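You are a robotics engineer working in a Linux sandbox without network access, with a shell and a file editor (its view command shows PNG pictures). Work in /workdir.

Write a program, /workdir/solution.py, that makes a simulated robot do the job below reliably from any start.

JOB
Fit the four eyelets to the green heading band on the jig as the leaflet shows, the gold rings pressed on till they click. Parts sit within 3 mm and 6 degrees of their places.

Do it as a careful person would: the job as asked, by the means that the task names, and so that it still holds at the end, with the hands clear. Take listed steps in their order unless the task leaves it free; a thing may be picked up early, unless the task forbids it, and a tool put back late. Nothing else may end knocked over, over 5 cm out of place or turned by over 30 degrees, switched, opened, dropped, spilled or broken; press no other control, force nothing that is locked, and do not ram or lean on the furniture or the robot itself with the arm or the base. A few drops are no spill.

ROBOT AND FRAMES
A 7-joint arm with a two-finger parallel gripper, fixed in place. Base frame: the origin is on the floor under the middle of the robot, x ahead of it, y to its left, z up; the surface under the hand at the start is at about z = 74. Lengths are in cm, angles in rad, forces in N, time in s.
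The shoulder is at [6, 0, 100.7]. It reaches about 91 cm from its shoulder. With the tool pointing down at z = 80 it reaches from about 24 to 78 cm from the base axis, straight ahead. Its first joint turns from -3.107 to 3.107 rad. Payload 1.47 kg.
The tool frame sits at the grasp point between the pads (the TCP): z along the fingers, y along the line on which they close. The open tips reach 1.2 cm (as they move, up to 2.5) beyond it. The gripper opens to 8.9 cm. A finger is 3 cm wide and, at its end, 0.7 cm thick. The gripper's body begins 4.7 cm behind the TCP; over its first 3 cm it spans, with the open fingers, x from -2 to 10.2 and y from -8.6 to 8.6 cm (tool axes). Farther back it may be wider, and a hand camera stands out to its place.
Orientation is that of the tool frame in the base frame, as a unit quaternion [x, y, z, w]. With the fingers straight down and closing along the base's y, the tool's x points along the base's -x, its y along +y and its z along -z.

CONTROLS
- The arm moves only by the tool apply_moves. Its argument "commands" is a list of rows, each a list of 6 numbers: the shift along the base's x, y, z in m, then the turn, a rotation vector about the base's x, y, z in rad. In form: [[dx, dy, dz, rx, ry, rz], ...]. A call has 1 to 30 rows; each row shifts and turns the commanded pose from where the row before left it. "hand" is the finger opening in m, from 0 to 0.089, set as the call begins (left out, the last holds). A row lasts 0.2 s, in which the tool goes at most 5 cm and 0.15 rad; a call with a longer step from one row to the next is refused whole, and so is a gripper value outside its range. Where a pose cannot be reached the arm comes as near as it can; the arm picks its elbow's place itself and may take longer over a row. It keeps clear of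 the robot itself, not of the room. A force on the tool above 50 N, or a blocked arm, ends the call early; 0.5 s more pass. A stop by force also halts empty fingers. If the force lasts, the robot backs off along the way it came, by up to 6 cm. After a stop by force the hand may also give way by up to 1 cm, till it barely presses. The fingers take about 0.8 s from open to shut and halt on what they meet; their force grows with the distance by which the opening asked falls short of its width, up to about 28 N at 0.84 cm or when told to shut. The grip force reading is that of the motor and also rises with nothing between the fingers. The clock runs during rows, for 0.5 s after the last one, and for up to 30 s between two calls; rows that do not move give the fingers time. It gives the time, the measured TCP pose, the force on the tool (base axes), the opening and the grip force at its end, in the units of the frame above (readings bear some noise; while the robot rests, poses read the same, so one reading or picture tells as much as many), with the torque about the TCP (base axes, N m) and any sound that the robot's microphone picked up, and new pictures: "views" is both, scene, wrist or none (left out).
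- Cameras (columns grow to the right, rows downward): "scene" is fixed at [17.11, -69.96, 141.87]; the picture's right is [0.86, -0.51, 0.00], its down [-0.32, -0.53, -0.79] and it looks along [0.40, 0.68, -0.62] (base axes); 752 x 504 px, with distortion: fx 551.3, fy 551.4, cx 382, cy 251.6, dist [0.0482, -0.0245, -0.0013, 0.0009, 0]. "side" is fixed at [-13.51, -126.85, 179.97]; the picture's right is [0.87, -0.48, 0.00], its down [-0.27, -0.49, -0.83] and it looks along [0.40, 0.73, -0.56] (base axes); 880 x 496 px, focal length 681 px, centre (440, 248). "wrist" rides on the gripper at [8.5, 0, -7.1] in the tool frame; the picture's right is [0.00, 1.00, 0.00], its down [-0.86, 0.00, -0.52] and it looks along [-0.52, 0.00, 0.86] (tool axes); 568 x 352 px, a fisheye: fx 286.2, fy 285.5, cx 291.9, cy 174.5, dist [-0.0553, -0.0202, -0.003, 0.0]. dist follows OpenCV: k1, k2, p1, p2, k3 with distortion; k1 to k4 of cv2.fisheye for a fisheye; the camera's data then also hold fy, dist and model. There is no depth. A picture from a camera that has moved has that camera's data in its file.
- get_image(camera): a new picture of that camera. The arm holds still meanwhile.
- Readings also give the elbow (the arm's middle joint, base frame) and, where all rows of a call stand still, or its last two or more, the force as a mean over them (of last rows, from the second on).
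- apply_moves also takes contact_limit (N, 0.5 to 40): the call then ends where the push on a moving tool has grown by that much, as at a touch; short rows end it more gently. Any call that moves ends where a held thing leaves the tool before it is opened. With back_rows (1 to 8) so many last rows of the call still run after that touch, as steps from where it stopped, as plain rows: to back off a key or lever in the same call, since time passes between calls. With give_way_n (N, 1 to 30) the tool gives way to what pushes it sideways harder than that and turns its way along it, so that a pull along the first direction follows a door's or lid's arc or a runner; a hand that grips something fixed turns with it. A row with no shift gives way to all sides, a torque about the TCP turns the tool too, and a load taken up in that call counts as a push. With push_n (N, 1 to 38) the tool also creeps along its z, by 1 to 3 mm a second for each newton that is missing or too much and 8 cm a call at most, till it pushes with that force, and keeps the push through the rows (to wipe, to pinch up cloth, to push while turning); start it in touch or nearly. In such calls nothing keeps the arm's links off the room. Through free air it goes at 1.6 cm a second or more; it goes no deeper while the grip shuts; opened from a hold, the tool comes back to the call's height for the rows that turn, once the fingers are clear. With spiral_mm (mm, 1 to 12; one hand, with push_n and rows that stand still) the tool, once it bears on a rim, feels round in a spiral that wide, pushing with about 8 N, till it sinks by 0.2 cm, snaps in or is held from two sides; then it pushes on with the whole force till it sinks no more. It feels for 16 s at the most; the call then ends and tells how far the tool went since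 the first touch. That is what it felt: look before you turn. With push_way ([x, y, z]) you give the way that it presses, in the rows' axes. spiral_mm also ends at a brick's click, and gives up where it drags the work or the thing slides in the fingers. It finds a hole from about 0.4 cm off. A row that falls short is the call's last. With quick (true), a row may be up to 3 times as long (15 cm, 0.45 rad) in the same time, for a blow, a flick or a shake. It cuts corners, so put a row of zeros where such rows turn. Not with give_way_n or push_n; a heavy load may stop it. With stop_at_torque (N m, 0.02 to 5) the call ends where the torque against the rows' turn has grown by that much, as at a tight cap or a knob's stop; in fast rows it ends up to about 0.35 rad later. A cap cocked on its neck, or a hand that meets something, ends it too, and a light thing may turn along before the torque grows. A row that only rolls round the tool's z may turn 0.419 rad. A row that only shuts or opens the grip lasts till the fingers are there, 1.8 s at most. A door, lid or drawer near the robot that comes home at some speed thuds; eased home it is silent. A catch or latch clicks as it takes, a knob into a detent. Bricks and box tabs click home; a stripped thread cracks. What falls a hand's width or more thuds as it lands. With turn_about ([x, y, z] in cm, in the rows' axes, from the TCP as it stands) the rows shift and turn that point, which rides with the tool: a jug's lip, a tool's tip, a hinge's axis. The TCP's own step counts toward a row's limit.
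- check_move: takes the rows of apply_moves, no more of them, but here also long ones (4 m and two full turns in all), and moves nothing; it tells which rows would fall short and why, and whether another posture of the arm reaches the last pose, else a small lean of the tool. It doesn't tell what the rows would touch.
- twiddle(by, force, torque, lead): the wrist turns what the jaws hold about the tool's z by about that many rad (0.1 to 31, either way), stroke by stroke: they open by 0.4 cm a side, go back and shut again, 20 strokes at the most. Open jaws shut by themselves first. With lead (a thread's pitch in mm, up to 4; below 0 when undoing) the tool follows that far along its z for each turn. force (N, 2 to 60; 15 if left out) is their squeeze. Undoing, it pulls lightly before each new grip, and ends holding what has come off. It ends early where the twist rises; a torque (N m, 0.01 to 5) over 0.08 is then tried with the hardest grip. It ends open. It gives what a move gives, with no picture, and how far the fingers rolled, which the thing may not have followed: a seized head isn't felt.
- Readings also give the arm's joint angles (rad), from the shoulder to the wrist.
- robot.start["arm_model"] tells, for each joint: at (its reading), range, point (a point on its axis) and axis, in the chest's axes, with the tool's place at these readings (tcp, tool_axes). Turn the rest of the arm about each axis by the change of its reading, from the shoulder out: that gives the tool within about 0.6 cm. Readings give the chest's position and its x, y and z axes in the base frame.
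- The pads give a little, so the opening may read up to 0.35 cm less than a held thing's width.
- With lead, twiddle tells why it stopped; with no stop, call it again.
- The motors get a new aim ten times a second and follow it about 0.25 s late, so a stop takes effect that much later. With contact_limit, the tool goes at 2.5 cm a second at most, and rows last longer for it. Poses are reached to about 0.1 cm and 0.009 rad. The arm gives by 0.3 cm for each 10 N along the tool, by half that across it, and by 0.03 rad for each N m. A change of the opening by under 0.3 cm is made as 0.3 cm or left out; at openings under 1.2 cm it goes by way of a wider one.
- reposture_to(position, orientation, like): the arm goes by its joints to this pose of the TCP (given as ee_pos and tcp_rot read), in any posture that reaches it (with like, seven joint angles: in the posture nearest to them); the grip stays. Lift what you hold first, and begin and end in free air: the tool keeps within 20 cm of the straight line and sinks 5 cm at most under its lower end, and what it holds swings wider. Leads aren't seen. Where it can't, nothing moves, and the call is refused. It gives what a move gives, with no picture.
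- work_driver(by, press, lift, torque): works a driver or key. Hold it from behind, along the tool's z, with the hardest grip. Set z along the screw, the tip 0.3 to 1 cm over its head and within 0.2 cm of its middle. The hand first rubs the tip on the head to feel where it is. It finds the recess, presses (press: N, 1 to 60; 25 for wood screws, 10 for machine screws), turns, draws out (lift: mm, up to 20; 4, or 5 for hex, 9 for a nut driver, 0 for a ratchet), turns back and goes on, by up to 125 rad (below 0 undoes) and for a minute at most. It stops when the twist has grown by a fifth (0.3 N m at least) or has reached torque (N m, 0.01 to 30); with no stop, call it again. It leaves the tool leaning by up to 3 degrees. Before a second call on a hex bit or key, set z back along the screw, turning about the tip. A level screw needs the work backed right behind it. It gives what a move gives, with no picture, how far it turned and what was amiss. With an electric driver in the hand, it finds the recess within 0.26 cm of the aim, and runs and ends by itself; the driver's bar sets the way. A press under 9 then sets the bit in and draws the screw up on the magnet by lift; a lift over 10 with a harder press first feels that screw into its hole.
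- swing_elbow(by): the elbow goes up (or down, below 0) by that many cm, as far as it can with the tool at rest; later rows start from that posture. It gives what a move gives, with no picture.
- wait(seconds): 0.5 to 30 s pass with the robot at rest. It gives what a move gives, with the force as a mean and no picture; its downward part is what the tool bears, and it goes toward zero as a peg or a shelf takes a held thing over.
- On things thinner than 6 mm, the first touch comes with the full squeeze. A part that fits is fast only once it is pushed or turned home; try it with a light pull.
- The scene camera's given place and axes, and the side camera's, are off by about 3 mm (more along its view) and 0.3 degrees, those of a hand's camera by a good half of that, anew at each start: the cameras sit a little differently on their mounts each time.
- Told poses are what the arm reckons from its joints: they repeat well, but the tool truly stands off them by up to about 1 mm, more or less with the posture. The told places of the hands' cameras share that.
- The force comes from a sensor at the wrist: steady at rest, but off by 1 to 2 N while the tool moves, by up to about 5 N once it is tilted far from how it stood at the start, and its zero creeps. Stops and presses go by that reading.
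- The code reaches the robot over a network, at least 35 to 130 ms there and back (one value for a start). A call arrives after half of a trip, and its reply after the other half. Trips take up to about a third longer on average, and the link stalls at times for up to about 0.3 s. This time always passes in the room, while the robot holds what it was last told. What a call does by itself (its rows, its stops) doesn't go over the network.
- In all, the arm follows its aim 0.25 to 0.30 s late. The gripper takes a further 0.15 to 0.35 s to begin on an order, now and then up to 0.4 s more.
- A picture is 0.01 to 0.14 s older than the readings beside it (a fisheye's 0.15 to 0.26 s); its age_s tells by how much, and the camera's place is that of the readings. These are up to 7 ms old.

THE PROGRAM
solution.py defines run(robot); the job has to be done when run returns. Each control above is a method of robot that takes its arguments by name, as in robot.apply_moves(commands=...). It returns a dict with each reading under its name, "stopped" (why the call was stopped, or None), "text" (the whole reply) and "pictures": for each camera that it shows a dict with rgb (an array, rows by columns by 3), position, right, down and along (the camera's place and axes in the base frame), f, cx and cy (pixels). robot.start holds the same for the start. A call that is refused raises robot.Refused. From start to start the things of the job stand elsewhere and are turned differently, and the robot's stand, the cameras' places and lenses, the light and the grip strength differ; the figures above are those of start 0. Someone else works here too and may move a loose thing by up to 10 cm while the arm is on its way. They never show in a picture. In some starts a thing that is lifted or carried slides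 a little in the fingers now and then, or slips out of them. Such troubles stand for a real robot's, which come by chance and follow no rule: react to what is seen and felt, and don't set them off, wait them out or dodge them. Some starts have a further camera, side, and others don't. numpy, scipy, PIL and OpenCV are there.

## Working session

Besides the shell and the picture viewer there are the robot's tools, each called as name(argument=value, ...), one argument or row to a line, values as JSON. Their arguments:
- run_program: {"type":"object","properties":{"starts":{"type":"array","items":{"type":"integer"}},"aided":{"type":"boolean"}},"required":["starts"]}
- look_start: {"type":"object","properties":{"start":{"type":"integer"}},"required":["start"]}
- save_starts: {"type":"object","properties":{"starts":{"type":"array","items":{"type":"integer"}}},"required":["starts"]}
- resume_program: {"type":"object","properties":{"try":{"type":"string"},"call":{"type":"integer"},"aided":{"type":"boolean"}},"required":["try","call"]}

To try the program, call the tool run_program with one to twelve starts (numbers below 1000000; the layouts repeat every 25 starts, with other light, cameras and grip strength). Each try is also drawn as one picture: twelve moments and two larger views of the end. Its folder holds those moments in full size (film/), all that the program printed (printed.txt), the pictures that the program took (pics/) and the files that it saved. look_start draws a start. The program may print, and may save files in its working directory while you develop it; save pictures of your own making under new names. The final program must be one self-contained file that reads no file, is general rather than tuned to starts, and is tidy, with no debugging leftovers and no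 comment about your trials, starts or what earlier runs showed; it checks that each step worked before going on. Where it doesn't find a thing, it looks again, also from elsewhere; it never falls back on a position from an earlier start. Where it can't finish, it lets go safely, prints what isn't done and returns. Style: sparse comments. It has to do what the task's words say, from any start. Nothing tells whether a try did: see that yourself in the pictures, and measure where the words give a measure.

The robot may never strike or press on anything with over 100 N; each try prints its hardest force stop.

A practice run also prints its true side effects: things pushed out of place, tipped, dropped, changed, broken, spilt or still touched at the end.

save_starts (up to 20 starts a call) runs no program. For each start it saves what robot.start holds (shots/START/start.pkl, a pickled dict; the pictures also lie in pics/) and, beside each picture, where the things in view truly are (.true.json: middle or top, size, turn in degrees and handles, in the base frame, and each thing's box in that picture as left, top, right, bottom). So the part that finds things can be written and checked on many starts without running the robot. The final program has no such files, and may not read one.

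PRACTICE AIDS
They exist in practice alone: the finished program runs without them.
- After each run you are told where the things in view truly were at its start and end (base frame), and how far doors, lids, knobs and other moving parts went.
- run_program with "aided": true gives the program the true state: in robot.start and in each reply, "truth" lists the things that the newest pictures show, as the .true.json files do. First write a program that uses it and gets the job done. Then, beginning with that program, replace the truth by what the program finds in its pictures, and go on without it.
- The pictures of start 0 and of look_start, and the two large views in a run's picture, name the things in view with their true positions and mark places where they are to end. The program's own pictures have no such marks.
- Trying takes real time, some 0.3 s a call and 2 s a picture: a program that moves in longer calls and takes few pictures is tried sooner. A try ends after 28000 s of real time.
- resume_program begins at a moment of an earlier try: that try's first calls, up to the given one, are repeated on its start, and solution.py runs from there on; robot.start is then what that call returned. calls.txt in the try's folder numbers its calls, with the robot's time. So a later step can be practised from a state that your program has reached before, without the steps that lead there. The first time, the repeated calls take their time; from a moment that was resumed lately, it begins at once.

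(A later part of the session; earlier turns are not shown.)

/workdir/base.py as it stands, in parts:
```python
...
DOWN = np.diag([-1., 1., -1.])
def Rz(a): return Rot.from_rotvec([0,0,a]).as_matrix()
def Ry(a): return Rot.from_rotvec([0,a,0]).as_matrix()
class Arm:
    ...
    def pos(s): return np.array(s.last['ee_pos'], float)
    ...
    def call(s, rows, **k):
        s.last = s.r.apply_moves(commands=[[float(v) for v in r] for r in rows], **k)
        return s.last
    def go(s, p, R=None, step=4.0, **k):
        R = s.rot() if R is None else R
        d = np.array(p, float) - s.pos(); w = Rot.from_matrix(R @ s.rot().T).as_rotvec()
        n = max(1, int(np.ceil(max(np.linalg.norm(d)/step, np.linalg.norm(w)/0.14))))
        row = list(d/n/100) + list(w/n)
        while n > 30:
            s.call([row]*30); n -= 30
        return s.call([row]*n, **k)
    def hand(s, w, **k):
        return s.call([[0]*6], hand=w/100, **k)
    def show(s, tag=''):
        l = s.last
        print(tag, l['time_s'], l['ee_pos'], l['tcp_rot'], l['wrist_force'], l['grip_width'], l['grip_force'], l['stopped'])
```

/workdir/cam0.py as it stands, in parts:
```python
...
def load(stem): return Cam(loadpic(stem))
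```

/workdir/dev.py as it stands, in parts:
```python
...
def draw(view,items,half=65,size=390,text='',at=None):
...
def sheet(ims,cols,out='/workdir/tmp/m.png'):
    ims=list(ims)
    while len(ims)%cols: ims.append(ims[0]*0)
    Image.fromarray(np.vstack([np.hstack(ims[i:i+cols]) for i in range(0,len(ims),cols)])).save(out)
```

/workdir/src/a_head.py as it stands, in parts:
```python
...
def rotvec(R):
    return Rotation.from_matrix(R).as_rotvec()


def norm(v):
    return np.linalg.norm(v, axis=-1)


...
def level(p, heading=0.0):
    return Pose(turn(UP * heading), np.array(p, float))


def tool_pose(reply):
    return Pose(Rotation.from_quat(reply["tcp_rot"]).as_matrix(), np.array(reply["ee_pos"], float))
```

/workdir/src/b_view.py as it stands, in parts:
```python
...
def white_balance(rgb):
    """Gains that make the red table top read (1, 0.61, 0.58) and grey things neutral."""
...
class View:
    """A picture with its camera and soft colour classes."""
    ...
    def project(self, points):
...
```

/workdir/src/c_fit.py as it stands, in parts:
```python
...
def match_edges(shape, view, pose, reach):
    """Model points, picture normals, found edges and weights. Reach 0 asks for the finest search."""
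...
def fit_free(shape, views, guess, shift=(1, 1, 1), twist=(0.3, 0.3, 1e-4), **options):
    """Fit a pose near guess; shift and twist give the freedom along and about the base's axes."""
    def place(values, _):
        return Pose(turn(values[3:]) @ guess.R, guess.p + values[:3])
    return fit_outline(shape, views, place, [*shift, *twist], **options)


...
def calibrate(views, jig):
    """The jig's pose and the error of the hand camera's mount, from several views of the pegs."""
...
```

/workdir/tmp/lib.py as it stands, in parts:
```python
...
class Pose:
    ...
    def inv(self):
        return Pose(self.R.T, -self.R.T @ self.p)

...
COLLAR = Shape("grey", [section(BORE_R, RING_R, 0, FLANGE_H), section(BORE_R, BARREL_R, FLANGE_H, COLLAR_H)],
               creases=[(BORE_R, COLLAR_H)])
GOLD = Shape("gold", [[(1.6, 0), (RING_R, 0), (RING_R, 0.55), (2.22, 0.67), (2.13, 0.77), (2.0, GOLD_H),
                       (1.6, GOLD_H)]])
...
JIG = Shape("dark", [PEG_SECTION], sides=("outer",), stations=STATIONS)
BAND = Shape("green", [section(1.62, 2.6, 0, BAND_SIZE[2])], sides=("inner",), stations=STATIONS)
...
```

View /workdir/tmp/m.png

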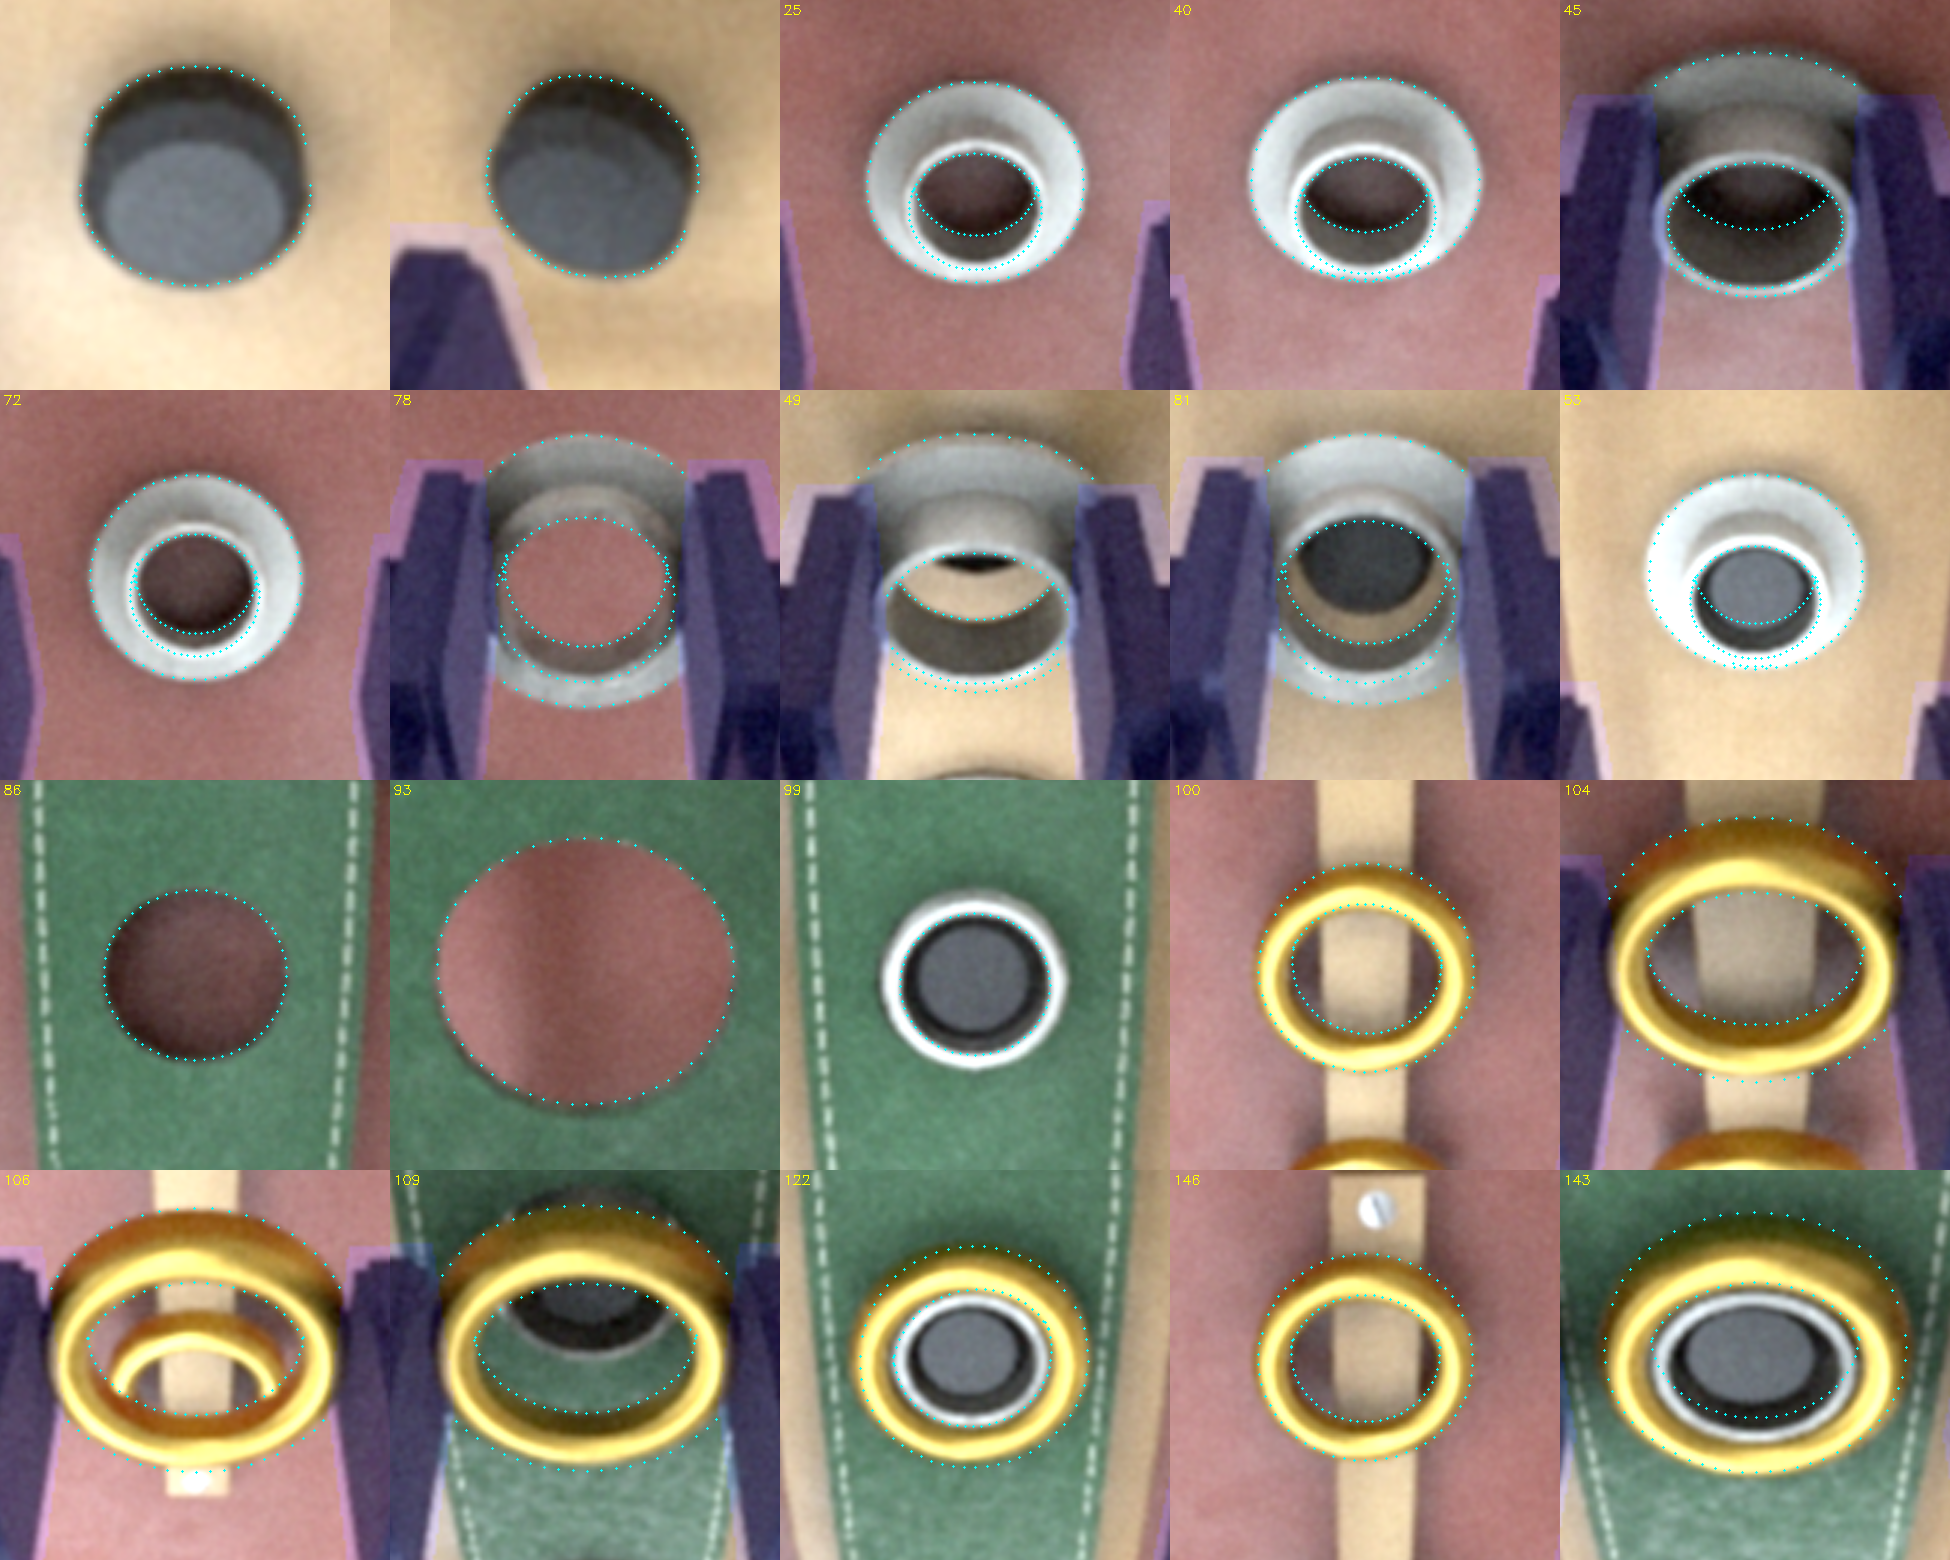

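```bash
cd /workdir; cat base.py > solution.py; cat >> solution.py <<'EOF'
import pickle
def ext(w): return np.interp(w,[0,1.5,3,4.5,6,7,8.9],[2.47,2.5,2.46,2.35,2.11,1.88,1.22])
def TA(h,l=0): return Rz(h)@Ry(-l)@np.diag([1.,-1,-1])
def run(robot):
    a = Arm(robot); out=[('start',None,robot.start)]
    T = robot.start['truth']
    col = [t for t in T if t['name']=='collar ring']
    gold = [t for t in T if t['name']=='face ring']
    band = [t for t in T if t['name']=='heading band'][0]
    J=np.array([band['centre'][0]-13,band['centre'][1],75.5])
    def snap(tag,info):
        out.append((tag,info,a.call([[0]*6],views='wrist')))
    def look(tag,info,p,h,up,back=0,l=0):
        R=TA(h,l); a.go(np.array(p)+[0,0,up]-R[:,2]*2.4-R[:,0]*back,R); snap(tag,info)
    a.go(J+[0,0,15],TA(2.0)) if a.pos()[1]>-100 and robot.start['joint angles'][6]<0 else (a.go(J+[0,0,15],TA(-2.0)),a.go(J+[0,0,15],TA(0)))
    for h,s,up in ((1.57,0,12),(1.57,10,4),(0,10,5),(0,0,12),(0,-10,5),(-1.57,-10,4),(-1.57,0,10)):
        look('cal',J,J+[0,s,0],h,up)
    a.go(J+[0,0,5],TA(0),hand=0.0); a.go(J+[0,0,3.2],TA(0)); a.go(J+[0,0,2],TA(0),step=0.06,contact_limit=2); a.show('touch')
    a.go(J+[0,0,5],TA(0)); a.go(J+[0,5,4.5],TA(0)); a.go(J+[0,5,3],TA(0),step=0.06,contact_limit=2); a.show('touch peg')
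    a.go(J+[0,5,8],TA(0),hand=0.088)
    for h,up in ((0,12),(1.57,9),(1.57,3),(0,4),(-1.57,6)): look('band',band,band['centre'],h,up)
    for g in gold[:3]:
        look('gold',g,g['centre'],-0.3,8,2); look('gold',g,g['centre'],-1.57,3); look('gold',g,g['centre'],-1.57,7,5)
    for dx,l in ((0,0),(0.6,0.2),(-0.6,-0.15)):
        R=TA(-1.57,l); c=np.array(gold[0]['centre'])-[0,0,.4]; p=c+[0,0,0.2]-R[:,2]*2.35+R[:,0]*dx
        a.go(p+[0,0,4],R,hand=0.06); snap('goldpre',c); a.go(p,R,step=.5); a.hand(0); snap('goldgrip',c); a.go(p+[0,0,5],R)
        a.go(p-c+band['centre']+[0,0,4],R); snap('goldheld',c); a.go(p-c+J+[-9,-15,4],R); snap('goldheld',c)
        a.go(p+[0,0,4],R); a.go(p,R,step=.5,contact_limit=5); a.hand(6); a.go(p+[0,0,6],R)
    a.go(J+[-5,10,10],TA(0))
    for c in col:
        x,y,_=c['centre']; az=np.arctan2(y,x-6); d=np.hypot(y,x-6)
        if d>76: continue
        l=0 if d<66 else .35
        look('collar',c,c['centre'],az+(0 if l else .8),8,2,l); look('collar',c,c['centre'],az,3,0,l); look('collar',c,c['centre'],az,7,5,l)
    c=min([c for c in col if c['tilt']==0],key=lambda c:np.hypot(c['centre'][0]-6,c['centre'][1])); c=np.array(c['centre'])-[0,0,.7]
    if np.hypot(c[0]-6,c[1])<68:
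      for dx,l in ((0,0),(0.6,0.5),(-0.6,-0.15),(0.7,0.1)):
        R=TA(0.7,l); p=c+[0,0,0.5+1.5*abs(np.sin(l))]-R[:,2]*2.46+R[:,0]*[dx,dx,0]
        a.go(p+[0,0,4],R,hand=0.045); snap('colpre',c); a.go(p,R,step=.5); a.hand(0); snap('colgrip',c); a.go(p+[0,0,5],R); snap('colheld',c)
        a.go(J+[0,1,7],TA(1.57,l)); snap('colheld',c)
        a.go(p+[0,0,5],R); a.go(p,R,step=.5,contact_limit=5); a.hand(4.5); a.go(p+[0,0,6],R)
    pickle.dump(out,open('data.pkl','wb'))
EOF
python3 -c "
import pickle,os
print([pickle.load(open(f'shots/{i}/start.pkl','rb'))['joint angles'][6] for i in sorted(map(int,os.listdir('shots')))])"
```

```text
[-2.594, 2.199, -2.423, -2.384, -2.361, 2.279, 2.4, 2.433, -2.288, -2.402, -2.32, 2.553, -2.426, -2.423, 2.304, -2.471, 2.063, -2.438, 2.082, 2.272, -2.375, -2.553, -2.527, -2.496, 2.569, -2.37, 2.594, -2.36, -2.447, -2.461, 2.066, -2.466, -2.299, -2.583, 2.4]
```

run_program(
  starts=[3,36,33,64,9,7],
  aided=true,
)

```text
start 3: the program ran to its end; ended at 254 s after 169 calls; force stops 0; side effects: none; picture: runs/007_start3/film.png
truly, at the start (base frame, cm): collar ring middle [37.4, 8.1, 74.7], turned 81.0 degrees; collar ring middle [72.9, 32.1, 74.7], turned 45.0 degrees; collar ring middle [65.5, 21.7, 75.5], turned -141.0 degrees; collar ring middle [54.5, 29.8, 75.6], turned -141.0 degrees; heading band middle [68.2, -10.0, 75.8], turned -90.0 degrees; face ring middle [54.9, -41.9, 75.3], turned -84.0 degrees; face ring middle [55.2, -49.5, 75.3], turned -90.0 degrees; face ring middle [64.3, -40.6, 75.3], turned -90.0 degrees; face ring middle [63.8, -47.9, 75.3], turned -91.0 degrees
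truly, at the end (base frame, cm): collar ring middle [37.5, 8.2, 74.7], turned 85.0 degrees; collar ring middle [72.9, 32.1, 74.7], turned 45.0 degrees; collar ring middle [65.5, 21.7, 75.5], turned -141.0 degrees; collar ring middle [54.5, 29.8, 75.6], turned -141.0 degrees; heading band middle [68.2, -10.0, 75.8], turned -90.0 degrees; face ring middle [54.9, -41.9, 75.3], turned -84.0 degrees; face ring middle [55.2, -49.5, 75.3], turned -90.0 degrees; face ring middle [64.3, -40.6, 75.3], turned -90.0 degrees; face ring middle [63.8, -47.9, 75.3], turned -91.0 degrees
touch 30.4 [55.16, -9.99, 77.88] [1.0, -0.003, 0.001, -0.002] [0.0, 0.1, 0.3] 0.0 21.5 stopped in row 16: the force on the tool changed by as much as was asked; the commanded pose now lies on the row's line, as far along as the tool got
touch peg 37.0 [55.18, -5.08, 78.96] [1.0, -0.002, 0.002, -0.002] [-0.1, 0.1, 0.3] 0.0 22.8 stopped in row 21: the force on the tool changed by as much as was asked; the commanded pose now lies on the row's line, as far along as the tool got

start 36: the program ran to its end; ended at 259 s after 164 calls; force stops 0; side effects: none; picture: runs/007_start36/film.png
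truly, at the start (base frame, cm): collar ring middle [72.7, 41.5, 74.7], turned 170.0 degrees; collar ring middle [57.6, 45.1, 75.2], turned -31.0 degrees; collar ring middle [35.0, 11.8, 74.7], turned 5.0 degrees; collar ring middle [71.0, 26.7, 74.7], turned -175.0 degrees; heading band middle [68.2, 0.0, 75.8], turned -90.0 degrees; face ring middle [55.5, -31.6, 75.3], turned -91.0 degrees; face ring middle [55.0, -39.6, 75.3], turned -98.0 degrees; face ring middle [64.3, -32.8, 75.3], turned -84.0 degrees; face ring middle [64.2, -40.7, 75.3], turned -98.0 degrees
truly, at the end (base frame, cm): collar ring middle [72.7, 41.5, 74.7], turned 170.0 degrees; collar ring middle [57.6, 45.1, 75.2], turned -31.0 degrees; collar ring middle [35.0, 11.8, 74.7], turned 4.0 degrees; collar ring middle [71.0, 26.7, 74.7], turned -175.0 degrees; heading band middle [68.2, 0.0, 75.8], turned -90.0 degrees; face ring middle [55.5, -31.6, 75.3], turned -91.0 degrees; face ring middle [55.0, -39.6, 75.3], turned -98.0 degrees; face ring middle [64.3, -32.8, 75.3], turned -84.0 degrees; face ring middle [64.2, -40.7, 75.3], turned -98.0 degrees
touch 34.8 [55.16, -0.02, 77.93] [1.0, 0.0, 0.003, -0.003] [0.1, -0.7, 0.6] 0.0 21.6 stopped in row 14: the force on the tool changed by as much as was asked; the commanded pose now lies on the row's line, as far along as the tool got
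touch peg 41.3 [55.27, 4.98, 79.0] [1.0, 0.0, -0.001, 0.001] [0.0, -0.2, 1.2] 0.0 21.4 stopped in row 19: the force on the tool changed by as much as was asked; the commanded pose now lies on the row's line, as far along as the tool got

start 33: the program ran to its end; ended at 168 s after 111 calls; force stops 0; side effects: none; picture: runs/007_start33/film.png
truly, at the start (base frame, cm): collar ring middle [53.9, 37.5, 75.4], turned 149.0 degrees; collar ring middle [56.4, 52.0, 75.5], turned 127.0 degrees; collar ring middle [72.7, 35.0, 74.7], turned 78.0 degrees; collar ring middle [59.9, 62.1, 74.7], turned 33.0 degrees; heading band middle [68.2, 10.0, 75.8], turned -90.0 degrees; face ring middle [55.2, -21.5, 75.3], turned -90.0 degrees; face ring middle [55.1, -30.1, 75.3], turned -96.0 degrees; face ring middle [64.3, -20.4, 75.3], turned -96.0 degrees; face ring middle [63.8, -30.6, 75.3], turned -89.0 degrees
truly, at the end (base frame, cm): collar ring middle [53.9, 37.5, 75.4], turned 149.0 degrees; collar ring middle [56.4, 52.0, 75.5], turned 127.0 degrees; collar ring middle [72.7, 35.0, 74.7], turned 78.0 degrees; collar ring middle [59.9, 62.1, 74.7], turned 33.0 degrees; heading band middle [68.2, 10.0, 75.8], turned -90.0 degrees; face ring middle [55.1, -21.6, 75.3], turned -90.0 degrees; face ring middle [55.1, -30.1, 75.3], turned -96.0 degrees; face ring middle [64.3, -20.4, 75.3], turned -96.0 degrees; face ring middle [63.8, -30.6, 75.3], turned -89.0 degrees; eyelet leaflet middle [89.7, 7.0, 87.3], turned -80.0 degrees; fabric bolt middle [96.2, 60.0, 76.1], turned -94.0 degrees
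touch 28.2 [55.21, 10.01, 77.94] [1.0, -0.001, 0.0, 0.002] [-0.1, 0.0, 0.8] 0.0 20.9 stopped in row 14: the force on the tool changed by as much as was asked; the commanded pose now lies on the row's line, as far along as the tool got
touch peg 34.3 [55.28, 15.07, 78.98] [1.0, 0.003, 0.003, -0.002] [-0.3, -0.2, 0.5] 0.0 20.5 stopped in row 18: the force on the tool changed by as much as was asked; the commanded pose now lies on the row's line, as far along as the tool got

start 64: the program ran to its end; ended at 266 s after 164 calls; force stops 0; side effects: none; picture: runs/007_start64/film.png
truly, at the start (base frame, cm): collar ring middle [60.4, 53.4, 74.7], turned -160.0 degrees; collar ring middle [70.9, 31.8, 74.7], turned 163.0 degrees; collar ring middle [42.1, 40.0, 74.7], turned -67.0 degrees; collar ring middle [54.4, 38.7, 75.6], turned 96.0 degrees; heading band middle [68.2, 5.0, 75.8], turned -90.0 degrees; face ring middle [55.1, -26.1, 75.3], turned -91.0 degrees; face ring middle [56.0, -34.8, 75.3], turned -92.0 degrees; face ring middle [64.3, -27.7, 75.3], turned -89.0 degrees; face ring middle [64.0, -34.4, 75.3], turned -85.0 degrees
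truly, at the end (base frame, cm): collar ring middle [60.4, 53.4, 74.7], turned -160.0 degrees; collar ring middle [70.9, 31.8, 74.7], turned 163.0 degrees; collar ring middle [35.4, 42.8, 74.7], turned -66.0 degrees; collar ring middle [54.4, 38.7, 75.6], turned 96.0 degrees; heading band middle [68.2, 5.0, 75.8], turned -90.0 degrees; face ring middle [55.1, -25.9, 75.3], turned -99.0 degrees; face ring middle [56.0, -34.8, 75.3], turned -92.0 degrees; face ring middle [64.3, -27.7, 75.3], turned -89.0 degrees; face ring middle [64.0, -34.4, 75.3], turned -85.0 degrees
touch 36.7 [55.2, 5.0, 77.92] [1.0, -0.001, 0.0, 0.0] [-0.3, 0.2, 0.9] 0.0 23.0 stopped in row 15: the force on the tool changed by as much as was asked; the commanded pose now lies on the row's line, as far along as the tool got
touch peg 43.1 [55.26, 10.08, 78.98] [1.0, -0.001, 0.002, 0.0] [-0.1, 0.0, 0.4] 0.0 22.4 stopped in row 20: the force on the tool changed by as much as was asked; the commanded pose now lies on the row's line, as far along as the tool got

start 9: the program ran to its end; ended at 239 s after 163 calls; force stops 0; side effects: none; picture: runs/007_start9/film.png
truly, at the start (base frame, cm): collar ring middle [75.2, 34.4, 74.7], turned 36.0 degrees; collar ring middle [77.2, 25.8, 74.7], turned 97.0 degrees; collar ring middle [47.9, 2.4, 74.7], turned 162.0 degrees; collar ring middle [56.3, 25.4, 75.2], turned 15.0 degrees; heading band middle [68.2, 0.0, 75.8], turned -90.0 degrees; face ring middle [55.1, -33.0, 75.3], turned -93.0 degrees; face ring middle [55.2, -39.5, 75.3], turned -90.0 degrees; face ring middle [64.5, -33.2, 75.3], turned -94.0 degrees; face ring middle [64.2, -39.8, 75.3], turned -90.0 degrees
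truly, at the end (base frame, cm): collar ring middle [75.2, 34.4, 74.7], turned 36.0 degrees; collar ring middle [77.2, 25.8, 74.7], turned 97.0 degrees; collar ring middle [48.7, 1.1, 74.7], turned 176.0 degrees; collar ring middle [56.3, 25.4, 75.2], turned 15.0 degrees; heading band middle [68.2, 0.0, 75.8], turned -90.0 degrees; face ring middle [55.1, -33.0, 75.3], turned -102.0 degrees; face ring middle [55.2, -39.5, 75.3], turned -90.0 degrees; face ring middle [64.5, -33.2, 75.3], turned -94.0 degrees; face ring middle [64.2, -39.8, 75.3], turned -90.0 degrees; eyelet leaflet middle [90.6, 0.8, 87.3], turned -90.0 degrees
touch 28.1 [55.12, 0.01, 77.94] [1.0, 0.0, -0.003, -0.002] [0.1, 0.1, 0.5] 0.0 20.0 stopped in row 16: the force on the tool changed by as much as was asked; the commanded pose now lies on the row's line, as far along as the tool got
touch peg 34.5 [55.16, 4.98, 78.98] [1.0, 0.001, 0.001, 0.001] [0.0, 0.0, 0.3] 0.0 20.5 stopped in row 20: the force on the tool changed by as much as was asked; the commanded pose now lies on the row's line, as far along as the tool got

start 7: the program ran to its end; ended at 257 s after 164 calls; force stops 0; side effects: none; picture: runs/007_start7/film.png
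truly, at the start (base frame, cm): collar ring middle [77.3, 29.8, 74.7], turned -167.0 degrees; collar ring middle [42.6, 24.1, 74.7], turned 157.0 degrees; collar ring middle [35.5, 37.6, 74.7], turned -109.0 degrees; collar ring middle [62.9, 31.2, 75.5], turned 20.0 degrees; heading band middle [68.2, 0.0, 75.8], turned -90.0 degrees; face ring middle [54.6, -30.6, 75.3], turned -93.0 degrees; face ring middle [55.2, -39.5, 75.3], turned -90.0 degrees; face ring middle [63.9, -31.4, 75.3], turned -80.0 degrees; face ring middle [64.0, -38.0, 75.3], turned -89.0 degrees; eyelet leaflet middle [88.0, -0.9, 87.3], turned -105.0 degrees
truly, at the end (base frame, cm): collar ring middle [77.3, 29.8, 74.7], turned -167.0 degrees; collar ring middle [48.3, 15.5, 74.7], turned 165.0 degrees; collar ring middle [35.5, 37.6, 74.7], turned -109.0 degrees; collar ring middle [62.9, 31.2, 75.5], turned 20.0 degrees; heading band middle [68.2, 0.0, 75.8], turned -90.0 degrees; face ring middle [54.7, -30.4, 75.3], turned -103.0 degrees; face ring middle [55.2, -39.5, 75.3], turned -90.0 degrees; face ring middle [63.9, -31.4, 75.3], turned -80.0 degrees; face ring middle [64.0, -38.0, 75.3], turned -89.0 degrees
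touch 33.8 [55.22, -0.11, 77.96] [1.0, -0.001, 0.003, -0.003] [-0.1, 0.1, 0.4] 0.0 22.8 stopped in row 15: the force on the tool changed by as much as was asked; the commanded pose now lies on the row's line, as far along as the tool got
touch peg 40.2 [55.26, 5.04, 79.0] [1.0, 0.002, 0.002, 0.001] [-0.4, -0.1, 0.2] 0.0 22.5 stopped in row 20: the force on the tool changed by as much as was asked; the commanded pose now lies on the row's line, as far along as the tool got
```

```bash
cd /workdir; cat >> dev.py <<'EOF'
def dataset(s):
    D=pickle.load(open(f'/workdir/runs/007_start{s}/data.pkl','rb'))
    G=white_balance(D[0][2]['pictures']['wrist']['rgb'])
    V=[View(r['pictures']['wrist'],G,None,r) for t,i,r in D if t=='cal']
    jig,mount,q=calibrate(V,level(D[1][1],np.pi/2))
    out=[]
    for t,i,r in D[1:]:
        v=View(r['pictures']['wrist'],G,mount,r); v.tool=tool_pose(r); v.reply=r; out.append((t,i,v))
    return jig,mount,q,out
EOF
cat > tmp/a.py <<'EOF'
import sys; sys.path.insert(0,'/workdir')
from dev import *
ims=[]
for s in (64,9,7):
    jig,mount,q,D=dataset(s); print(s,jig.p,jig.heading,mount.p,rotvec(mount.R),q)
    for t,i,v in D:
        if t in('colpre','colgrip','colheld','goldheld'):
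            if t!='colgrip': ims.append(draw(v,[],90,200,f"{s} {t} {v.reply['grip_width']}",at=v.tool([0,0,3.5])))
sheet(ims,9)
EOF
python3 tmp/a.py
```

```text
64 [55.194  4.932 75.5  ] 1.5706323346419655 [ 0.242 -0.019  0.216] [-0.001 -0.001 -0.001] 0.9828970173252924
9 [55.147  0.035 75.5  ] 1.5712445585699548 [-0.054  0.07  -0.072] [-0.003 -0.     0.001] 0.9797920745546381
7 [55.314 -0.02  75.5  ] 1.5697961658197588 [-0.109  0.117 -0.221] [-0.002  0.001  0.002] 0.9746379265087153
```

View /workdir/tmp/m.png

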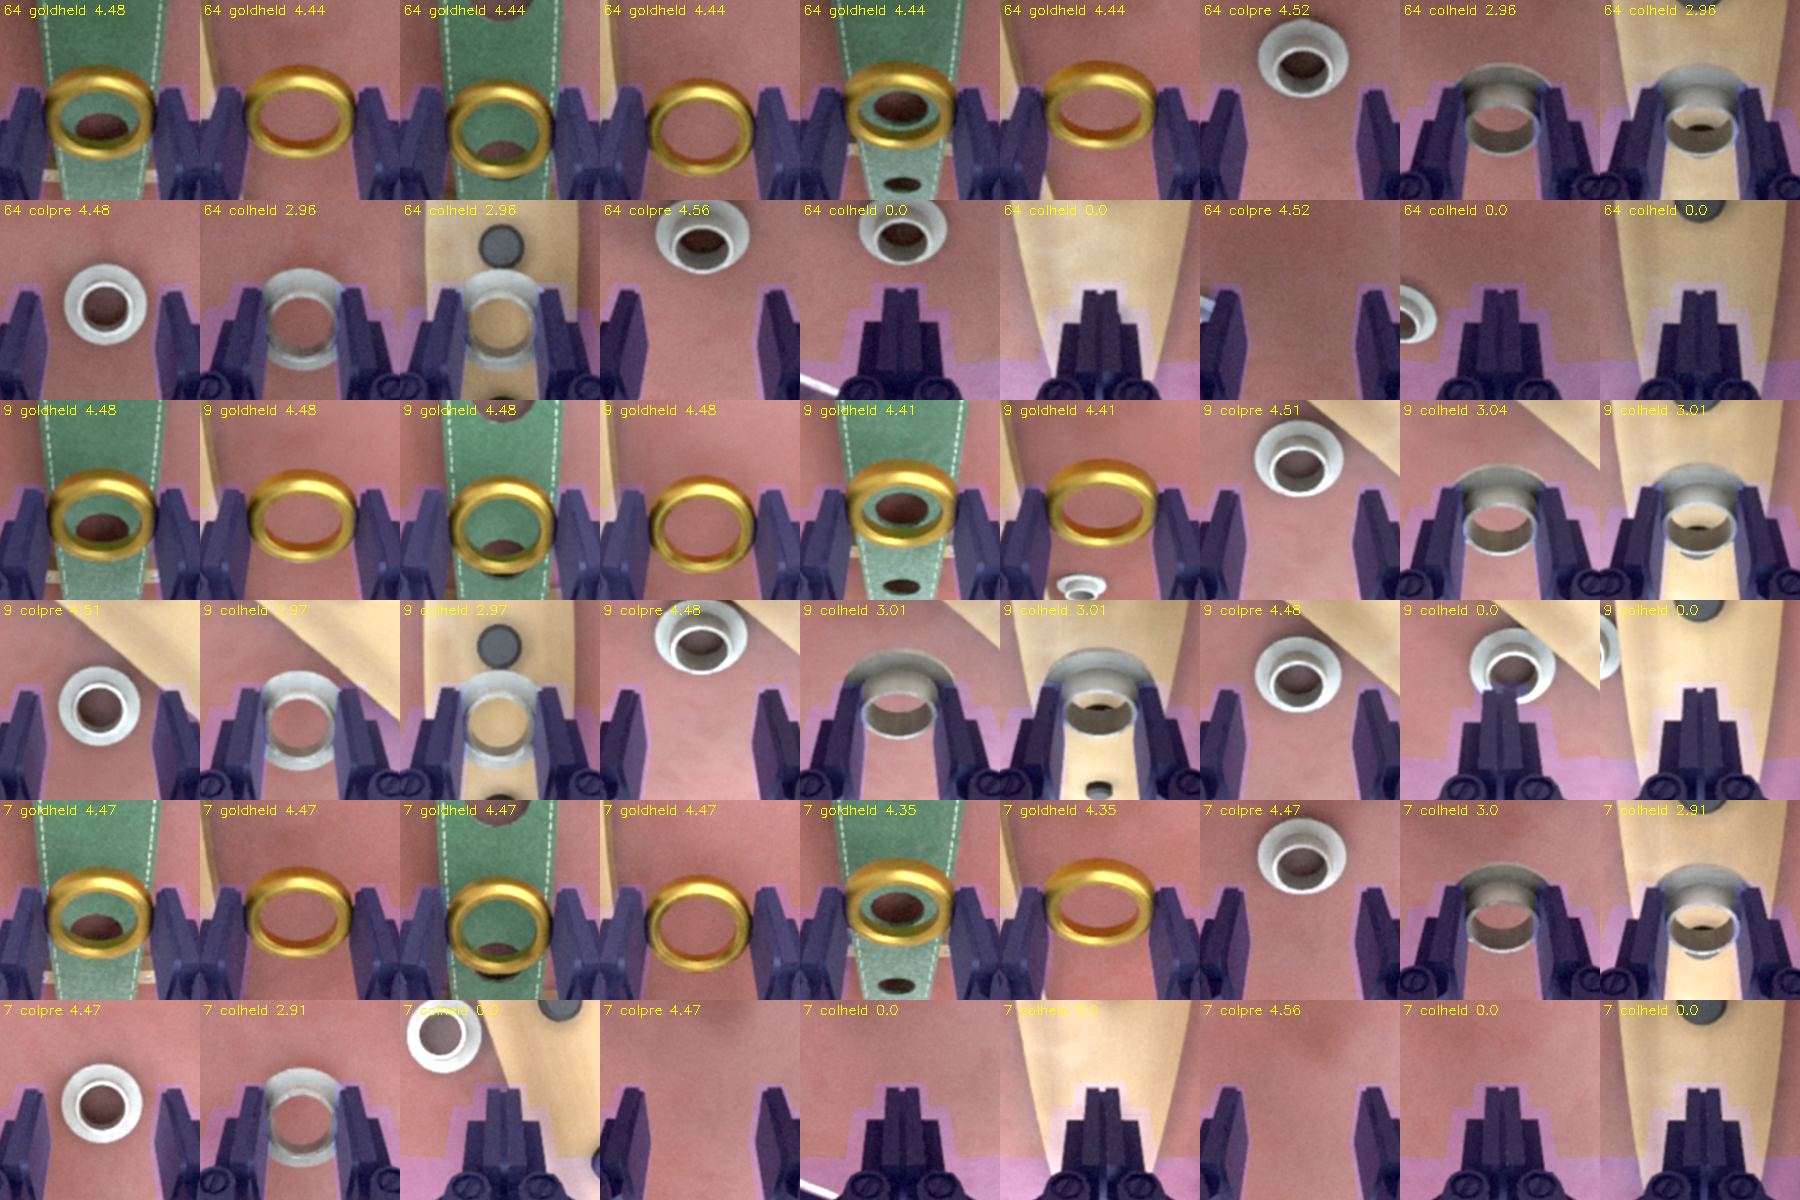

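```bash
cd /workdir; cat > tmp/a.py <<'EOF'
import sys; sys.path.insert(0,'/workdir')
from dev import *
from scipy.optimize import minimize
DS={s:dataset(s) for s in (3,36,33,64,9,7)}
for s in (64,9,7):
    print(s,[(t[3:],v.reply['grip_width'],v.reply['grip_force']) for t,i,v in DS[s][3] if t in('colgrip','colheld')])
def groups(tag,n):
    out=[]
    for s,(jig,m,q,D) in DS.items():
        L=[(i,v) for t,i,v in D if t==tag]
        for k in range(0,len(L),n): out.append((s,L[k][0],[v for _,v in L[k:k+n]]))
    return out
def resid(sh,G,init,**k):
    # signed edge offsets in cm, grouped by model (r,h) and near/far side
    acc={}
    for s,i,V in G:
        if isinstance(i,dict) and i['tilt']: continue
        g=init(i); f=fit_free(sh,V,g,**k)
        print('   ',s,f.pose.p-g.p,f.pose.axis,round(f.quality,2))
        for v in V:
          for reach in (0,3):
            p,ac,ed,w=match_edges(sh,v,f.pose,reach)
            d=((ed-v.project(f.pose(p)))*ac).sum(1); sc=norm(f.pose(p)-v.pose.p)/286
            p=p.copy(); st=np.array(sh.stations)[np.abs(p[:,:1]-sh.stations).argmin(1)]; p[:,0]-=st
            e=f.pose.inv()(v.pose.p)[None]-st[:,None]*[1,0,0]; c=(p[:,:2]*e[:,:2]).sum(1)/norm(p[:,:2])/norm(e[:,:2])
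            for pp,dd,ww,cc,ss in zip(p,d,w,c,sc): acc.setdefault((round(float(norm(pp[:2])),2),round(float(pp[2]),2),'near' if cc>.5 else 'far' if cc<-.5 else 'side'),{}).setdefault(reach,[]).append((dd,dd*ss,ww))
    for k_,v in sorted(acc.items()):
        t=''
        for r,L in v.items():
            L=np.array(L); ok=L[:,2]>0.05
            if ok.sum()>10: t+=' | r%d n=%d found %.2f px %.2f cm %.3f mad %.2f'%(r,len(L),ok.mean(),np.median(L[ok,0]),np.median(L[ok,1]),np.median(np.abs(L[ok,0]-np.median(L[ok,0]))))
        print(k_,t)
if __name__=='__main__':
    tw=(1e-4,)*3
    resid(JIG,groups('cal',7),lambda i:level(i,np.pi/2),twist=(1e-4,1e-4,.1))
    resid(COLLAR,groups('collar',3),lambda i:level(np.array(i['centre'])-[0,0,.7]),twist=tw)
    resid(GOLD,groups('gold',3)[::2],lambda i:level(np.array(i['centre'])-[0,0,.4]),twist=tw)
    resid(BAND,groups('band',5),lambda i:level(np.array(i['centre'])-[0,0,.2],np.pi/2),twist=(1e-4,1e-4,.1))
EOF
cp tmp/a.py tmp/dims.py; python3 tmp/a.py
```

```text
64 [('grip', 2.96, 27.6), ('held', 2.96, 28.0), ('held', 2.96, 28.3), ('grip', 2.96, 27.9), ('held', 2.96, 27.8), ('held', 2.96, 28.4), ('grip', 2.96, 27.8), ('held', 0.0, 22.9), ('held', 0.0, 23.0), ('grip', 0.0, 22.4), ('held', 0.0, 22.7), ('held', 0.0, 23.3)]
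9 [('grip', 3.04, 28.1), ('held', 3.04, 28.0), ('held', 3.01, 28.2), ('grip', 2.97, 28.8), ('held', 2.97, 27.5), ('held', 2.97, 28.0), ('grip', 3.01, 28.0), ('held', 3.01, 28.2), ('held', 3.01, 27.6), ('grip', 0.0, 21.8), ('held', 0.0, 21.3), ('held', 0.0, 20.8)]
7 [('grip', 3.03, 27.6), ('held', 3.0, 27.8), ('held', 2.91, 28.0), ('grip', 2.91, 28.2), ('held', 2.91, 27.4), ('held', 0.0, 16.5), ('grip', 0.0, 21.4), ('held', 0.0, 22.1), ('held', 0.0, 21.9), ('grip', 0.0, 22.3), ('held', 0.0, 23.0), ('held', 0.0, 22.8)]
    3 [ 0.018 -0.028  0.   ] [0. 0. 1.] 0.99
    36 [ 0.031 -0.09  -0.   ] [0. 0. 1.] 1.0
    33 [ 0.073  0.03  -0.   ] [0. 0. 1.] 0.99
    64 [-0.006 -0.068  0.   ] [0. 0. 1.] 0.98
    9 [-0.053  0.035 -0.   ] [0. 0. 1.] 0.98
    7 [ 0.114 -0.021 -0.   ] [ 0. -0.  1.] 0.97
(0.85, 1.0, 'far')  | r0 n=838 found 0.99 px 0.04 cm 0.004 mad 0.12 | r3 n=838 found 0.99 px -0.50 cm -0.048 mad 0.25
(0.85, 1.0, 'side')  | r0 n=21 found 0.90 px 0.12 cm 0.012 mad 0.17 | r3 n=21 found 0.95 px -0.59 cm -0.062 mad 0.33
(1.2, 0.0, 'near')  | r0 n=2880 found 1.00 px 0.19 cm 0.014 mad 0.18 | r3 n=2880 found 1.00 px 0.18 cm 0.015 mad 0.27
(1.2, 0.0, 'side')  | r0 n=1089 found 1.00 px -0.14 cm -0.012 mad 0.15 | r3 n=1089 found 1.00 px -0.23 cm -0.018 mad 0.20
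(1.2, 0.6, 'far')  | r0 n=1802 found 1.00 px 0.29 cm 0.020 mad 0.18 | r3 n=1802 found 1.00 px -0.09 cm -0.006 mad 0.22
(1.2, 0.6, 'side')  | r0 n=1749 found 0.99 px -0.05 cm -0.003 mad 0.17 | r3 n=1749 found 0.99 px -0.31 cm -0.023 mad 0.22
    3 [ 0.013 -0.098 -0.108] [-0. -0.  1.] 0.62
    3 [ 0.03  -0.043 -0.127] [-0. -0.  1.] 0.65
    3 [ 0.053 -0.139 -0.154] [-0. -0.  1.] 0.67
    36 [-0.039 -0.096 -0.107] [-0. -0.  1.] 0.68
    36 [ 0.002 -0.061 -0.136] [-0. -0.  1.] 0.7
    33 [ 0.063 -0.01  -0.117] [-0. -0.  1.] 0.64
    64 [-0.061 -0.056 -0.135] [-0.  0.  1.] 0.53
    64 [-0.096 -0.133 -0.125] [-0. -0.  1.] 0.65
    64 [-0.064 -0.184 -0.077] [-0. -0.  1.] 0.6
    9 [-0.082  0.089 -0.066] [-0. -0.  1.] 0.53
    9 [-0.087 -0.008 -0.093] [-0. -0.  1.] 0.57
    7 [ 0.052 -0.029 -0.168] [-0. -0.  1.] 0.64
    7 [ 0.045 -0.09  -0.172] [-0. -0.  1.] 0.67
(1.3, 0.0, 'far')  | r0 n=780 found 0.67 px 0.22 cm 0.013 mad 0.37 | r3 n=780 found 0.99 px 0.78 cm 0.051 mad 0.46
(1.3, 0.0, 'near')  | r0 n=100 found 1.00 px -0.27 cm -0.017 mad 0.19 | r3 n=100 found 1.00 px 1.22 cm 0.075 mad 0.20
(1.3, 0.0, 'side')  | r0 n=557 found 0.81 px -0.07 cm -0.005 mad 0.49 | r3 n=557 found 0.94 px 1.22 cm 0.078 mad 0.51
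(1.3, 0.4, 'far')  | r0 n=116 found 1.00 px 0.19 cm 0.012 mad 0.21 | r3 n=116 found 1.00 px 1.70 cm 0.106 mad 0.28
(1.3, 0.4, 'near')  | r0 n=146 found 0.95 px 0.30 cm 0.018 mad 0.35 | r3 n=146 found 0.96 px 1.81 cm 0.111 mad 0.31
(1.3, 0.4, 'side')  | r0 n=396 found 0.93 px 0.49 cm 0.030 mad 0.39 | r3 n=396 found 0.92 px 1.84 cm 0.116 mad 0.29
(1.3, 1.4, 'far')  | r0 n=780 found 0.66 px 1.34 cm 0.080 mad 0.20
(1.3, 1.4, 'near')  | r0 n=1460 found 0.98 px 0.71 cm 0.039 mad 0.40 | r3 n=680 found 1.00 px 1.88 cm 0.102 mad 0.37
(1.3, 1.4, 'side')  | r0 n=866 found 0.78 px 1.22 cm 0.069 mad 0.29 | r3 n=86 found 0.84 px 2.16 cm 0.120 mad 0.32
(1.5, 1.4, 'far')  | r0 n=142 found 0.99 px -0.85 cm -0.046 mad 0.47 | r3 n=142 found 1.00 px 0.11 cm 0.006 mad 0.63
(2.25, 0.0, 'near')  | r0 n=614 found 0.88 px 0.04 cm 0.003 mad 0.58 | r3 n=614 found 1.00 px 0.64 cm 0.041 mad 0.78
(2.25, 0.0, 'side')  | r0 n=69 found 1.00 px -0.01 cm -0.000 mad 0.43 | r3 n=69 found 1.00 px 0.91 cm 0.053 mad 0.38
(2.25, 0.4, 'far')  | r0 n=780 found 0.99 px -0.13 cm -0.009 mad 0.26 | r3 n=780 found 1.00 px 0.72 cm 0.045 mad 0.29
(2.25, 0.4, 'near')  | r0 n=166 found 1.00 px 0.43 cm 0.028 mad 0.22 | r3 n=166 found 1.00 px 1.30 cm 0.084 mad 0.25
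(2.25, 0.4, 'side')  | r0 n=711 found 1.00 px 0.22 cm 0.013 mad 0.31 | r3 n=711 found 1.00 px 1.06 cm 0.065 mad 0.38
    3 [-0.059  0.137 -0.292] [ 0. -0.  1.] 0.76
    3 [-0.059  0.082 -0.204] [-0. -0.  1.] 0.81
    36 [-0.025 -0.078 -0.192] [-0. -0.  1.] 0.84
    33 [ 0.073  0.097 -0.154] [ 0. -0.  1.] 0.86
    33 [ 0.025  0.134 -0.253] [-0. -0.  1.] 0.77
    64 [-0.063  0.    -0.124] [ 0. -0.  1.] 0.89
    9 [-0.025  0.134 -0.222] [-0. -0.  1.] 0.8
    9 [-0.029  0.16  -0.24 ] [-0. -0.  1.] 0.73
    7 [ 0.109  0.049 -0.225] [-0. -0.  1.] 0.82
(1.6, 0.0, 'far')  | r0 n=540 found 0.46 px -1.22 cm -0.072 mad 0.34 | r3 n=540 found 1.00 px -0.28 cm -0.017 mad 0.67
(1.6, 0.0, 'side')  | r0 n=423 found 0.65 px -0.35 cm -0.020 mad 0.72 | r3 n=423 found 0.94 px 0.62 cm 0.038 mad 0.78
(1.6, 0.8, 'near')  | r0 n=540 found 0.40 px -0.09 cm -0.006 mad 0.35 | r3 n=540 found 0.89 px -0.12 cm -0.007 mad 0.81
(1.6, 0.8, 'side')  | r0 n=99 found 0.62 px 0.47 cm 0.025 mad 0.33 | r3 n=99 found 0.87 px 1.68 cm 0.091 mad 1.06
(2.22, 0.67, 'far')  | r0 n=535 found 0.36 px -0.88 cm -0.056 mad 0.35 | r3 n=535 found 1.00 px -0.32 cm -0.019 mad 0.55
(2.22, 0.67, 'side')  | r0 n=104 found 0.55 px -0.35 cm -0.022 mad 0.31 | r3 n=104 found 1.00 px -0.55 cm -0.030 mad 0.64
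(2.25, 0.0, 'near')  | r0 n=512 found 0.43 px -0.09 cm -0.005 mad 0.29 | r3 n=512 found 1.00 px 0.44 cm 0.027 mad 0.35
(2.25, 0.0, 'side')  | r0 n=72 found 0.31 px -1.16 cm -0.062 mad 0.47 | r3 n=72 found 1.00 px 0.37 cm 0.020 mad 0.47
(2.25, 0.55, 'far') 
(2.25, 0.55, 'near')  | r0 n=28 found 0.68 px -0.23 cm -0.013 mad 0.18 | r3 n=28 found 1.00 px 0.63 cm 0.037 mad 0.25
(2.25, 0.55, 'side')  | r0 n=364 found 0.59 px -0.56 cm -0.034 mad 0.32 | r3 n=364 found 1.00 px 0.04 cm 0.002 mad 0.56
    3 [ 0.013 -0.041 -0.075] [0. 0. 1.] 0.96
    36 [ 0.029 -0.106 -0.052] [0. 0. 1.] 0.96
    33 [ 0.075  0.034 -0.067] [ 0. -0.  1.] 0.98
    64 [-0.018 -0.081 -0.046] [ 0. -0.  1.] 0.95
    9 [-0.059  0.038 -0.049] [ 0. -0.  1.] 0.97
    7 [ 0.104 -0.038 -0.069] [ 0. -0.  1.] 0.98
(1.62, 0.0, 'far')  | r0 n=1920 found 0.47 px -0.64 cm -0.048 mad 0.57 | r3 n=1920 found 1.00 px -0.47 cm -0.037 mad 0.29
(1.62, 0.0, 'side')  | r0 n=1309 found 0.95 px -0.12 cm -0.009 mad 0.36 | r3 n=1309 found 1.00 px -0.05 cm -0.004 mad 0.37
(1.62, 0.36, 'near')  | r0 n=2040 found 1.00 px -0.12 cm -0.009 mad 0.19 | r3 n=2040 found 1.00 px -0.12 cm -0.009 mad 0.29
(1.62, 0.36, 'side')  | r0 n=645 found 0.99 px 0.11 cm 0.009 mad 0.19 | r3 n=645 found 0.98 px 0.36 cm 0.028 mad 0.29
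```

```bash
cd /workdir; cat base.py > solution.py; cat >> solution.py <<'EOF'
def run(robot):
    a = Arm(robot)
    R=Rz(-np.pi/2)@DOWN
    def T_(tag): print(tag,a.last['ee_pos'],a.last['wrist_force'],a.last['ft_torque'],a.last['grip_width'])
    for d in ((0,0),(0.1,0),(0.2,0),(0.3,0),(-0.1,0),(-0.2,0),(-0.3,0),(-.4,0),(0,0.1),(0,0.2),(0,.3),(0,-.1),(0,-.2),(0,-.3)):
        p=np.array([55.2+d[0],15+d[1],79.9])
        a.go([*a.pos()[:2],80],R); a.go(p,R); a.go(p,R); q=a.last['ee_pos']
        a.go(p-[0,0,1.4],R,step=0.12,contact_limit=3); T_(f'{d} {q}')
    p=np.array([55.2+.35,15+.2,79.9]); a.go([*a.pos()[:2],80],R); a.go(p,R)
    a.go(p-[0,0,1.4],R,step=0.12,contact_limit=3,views='wrist'); T_('off')
    a.call([[0]*6]*3,push_n=8,spiral_mm=5,views='wrist'); T_('spiral'); print(a.last['time_s'],a.last['text'].split('1.0]]')[-1])
EOF
```

```text
(no output)
```

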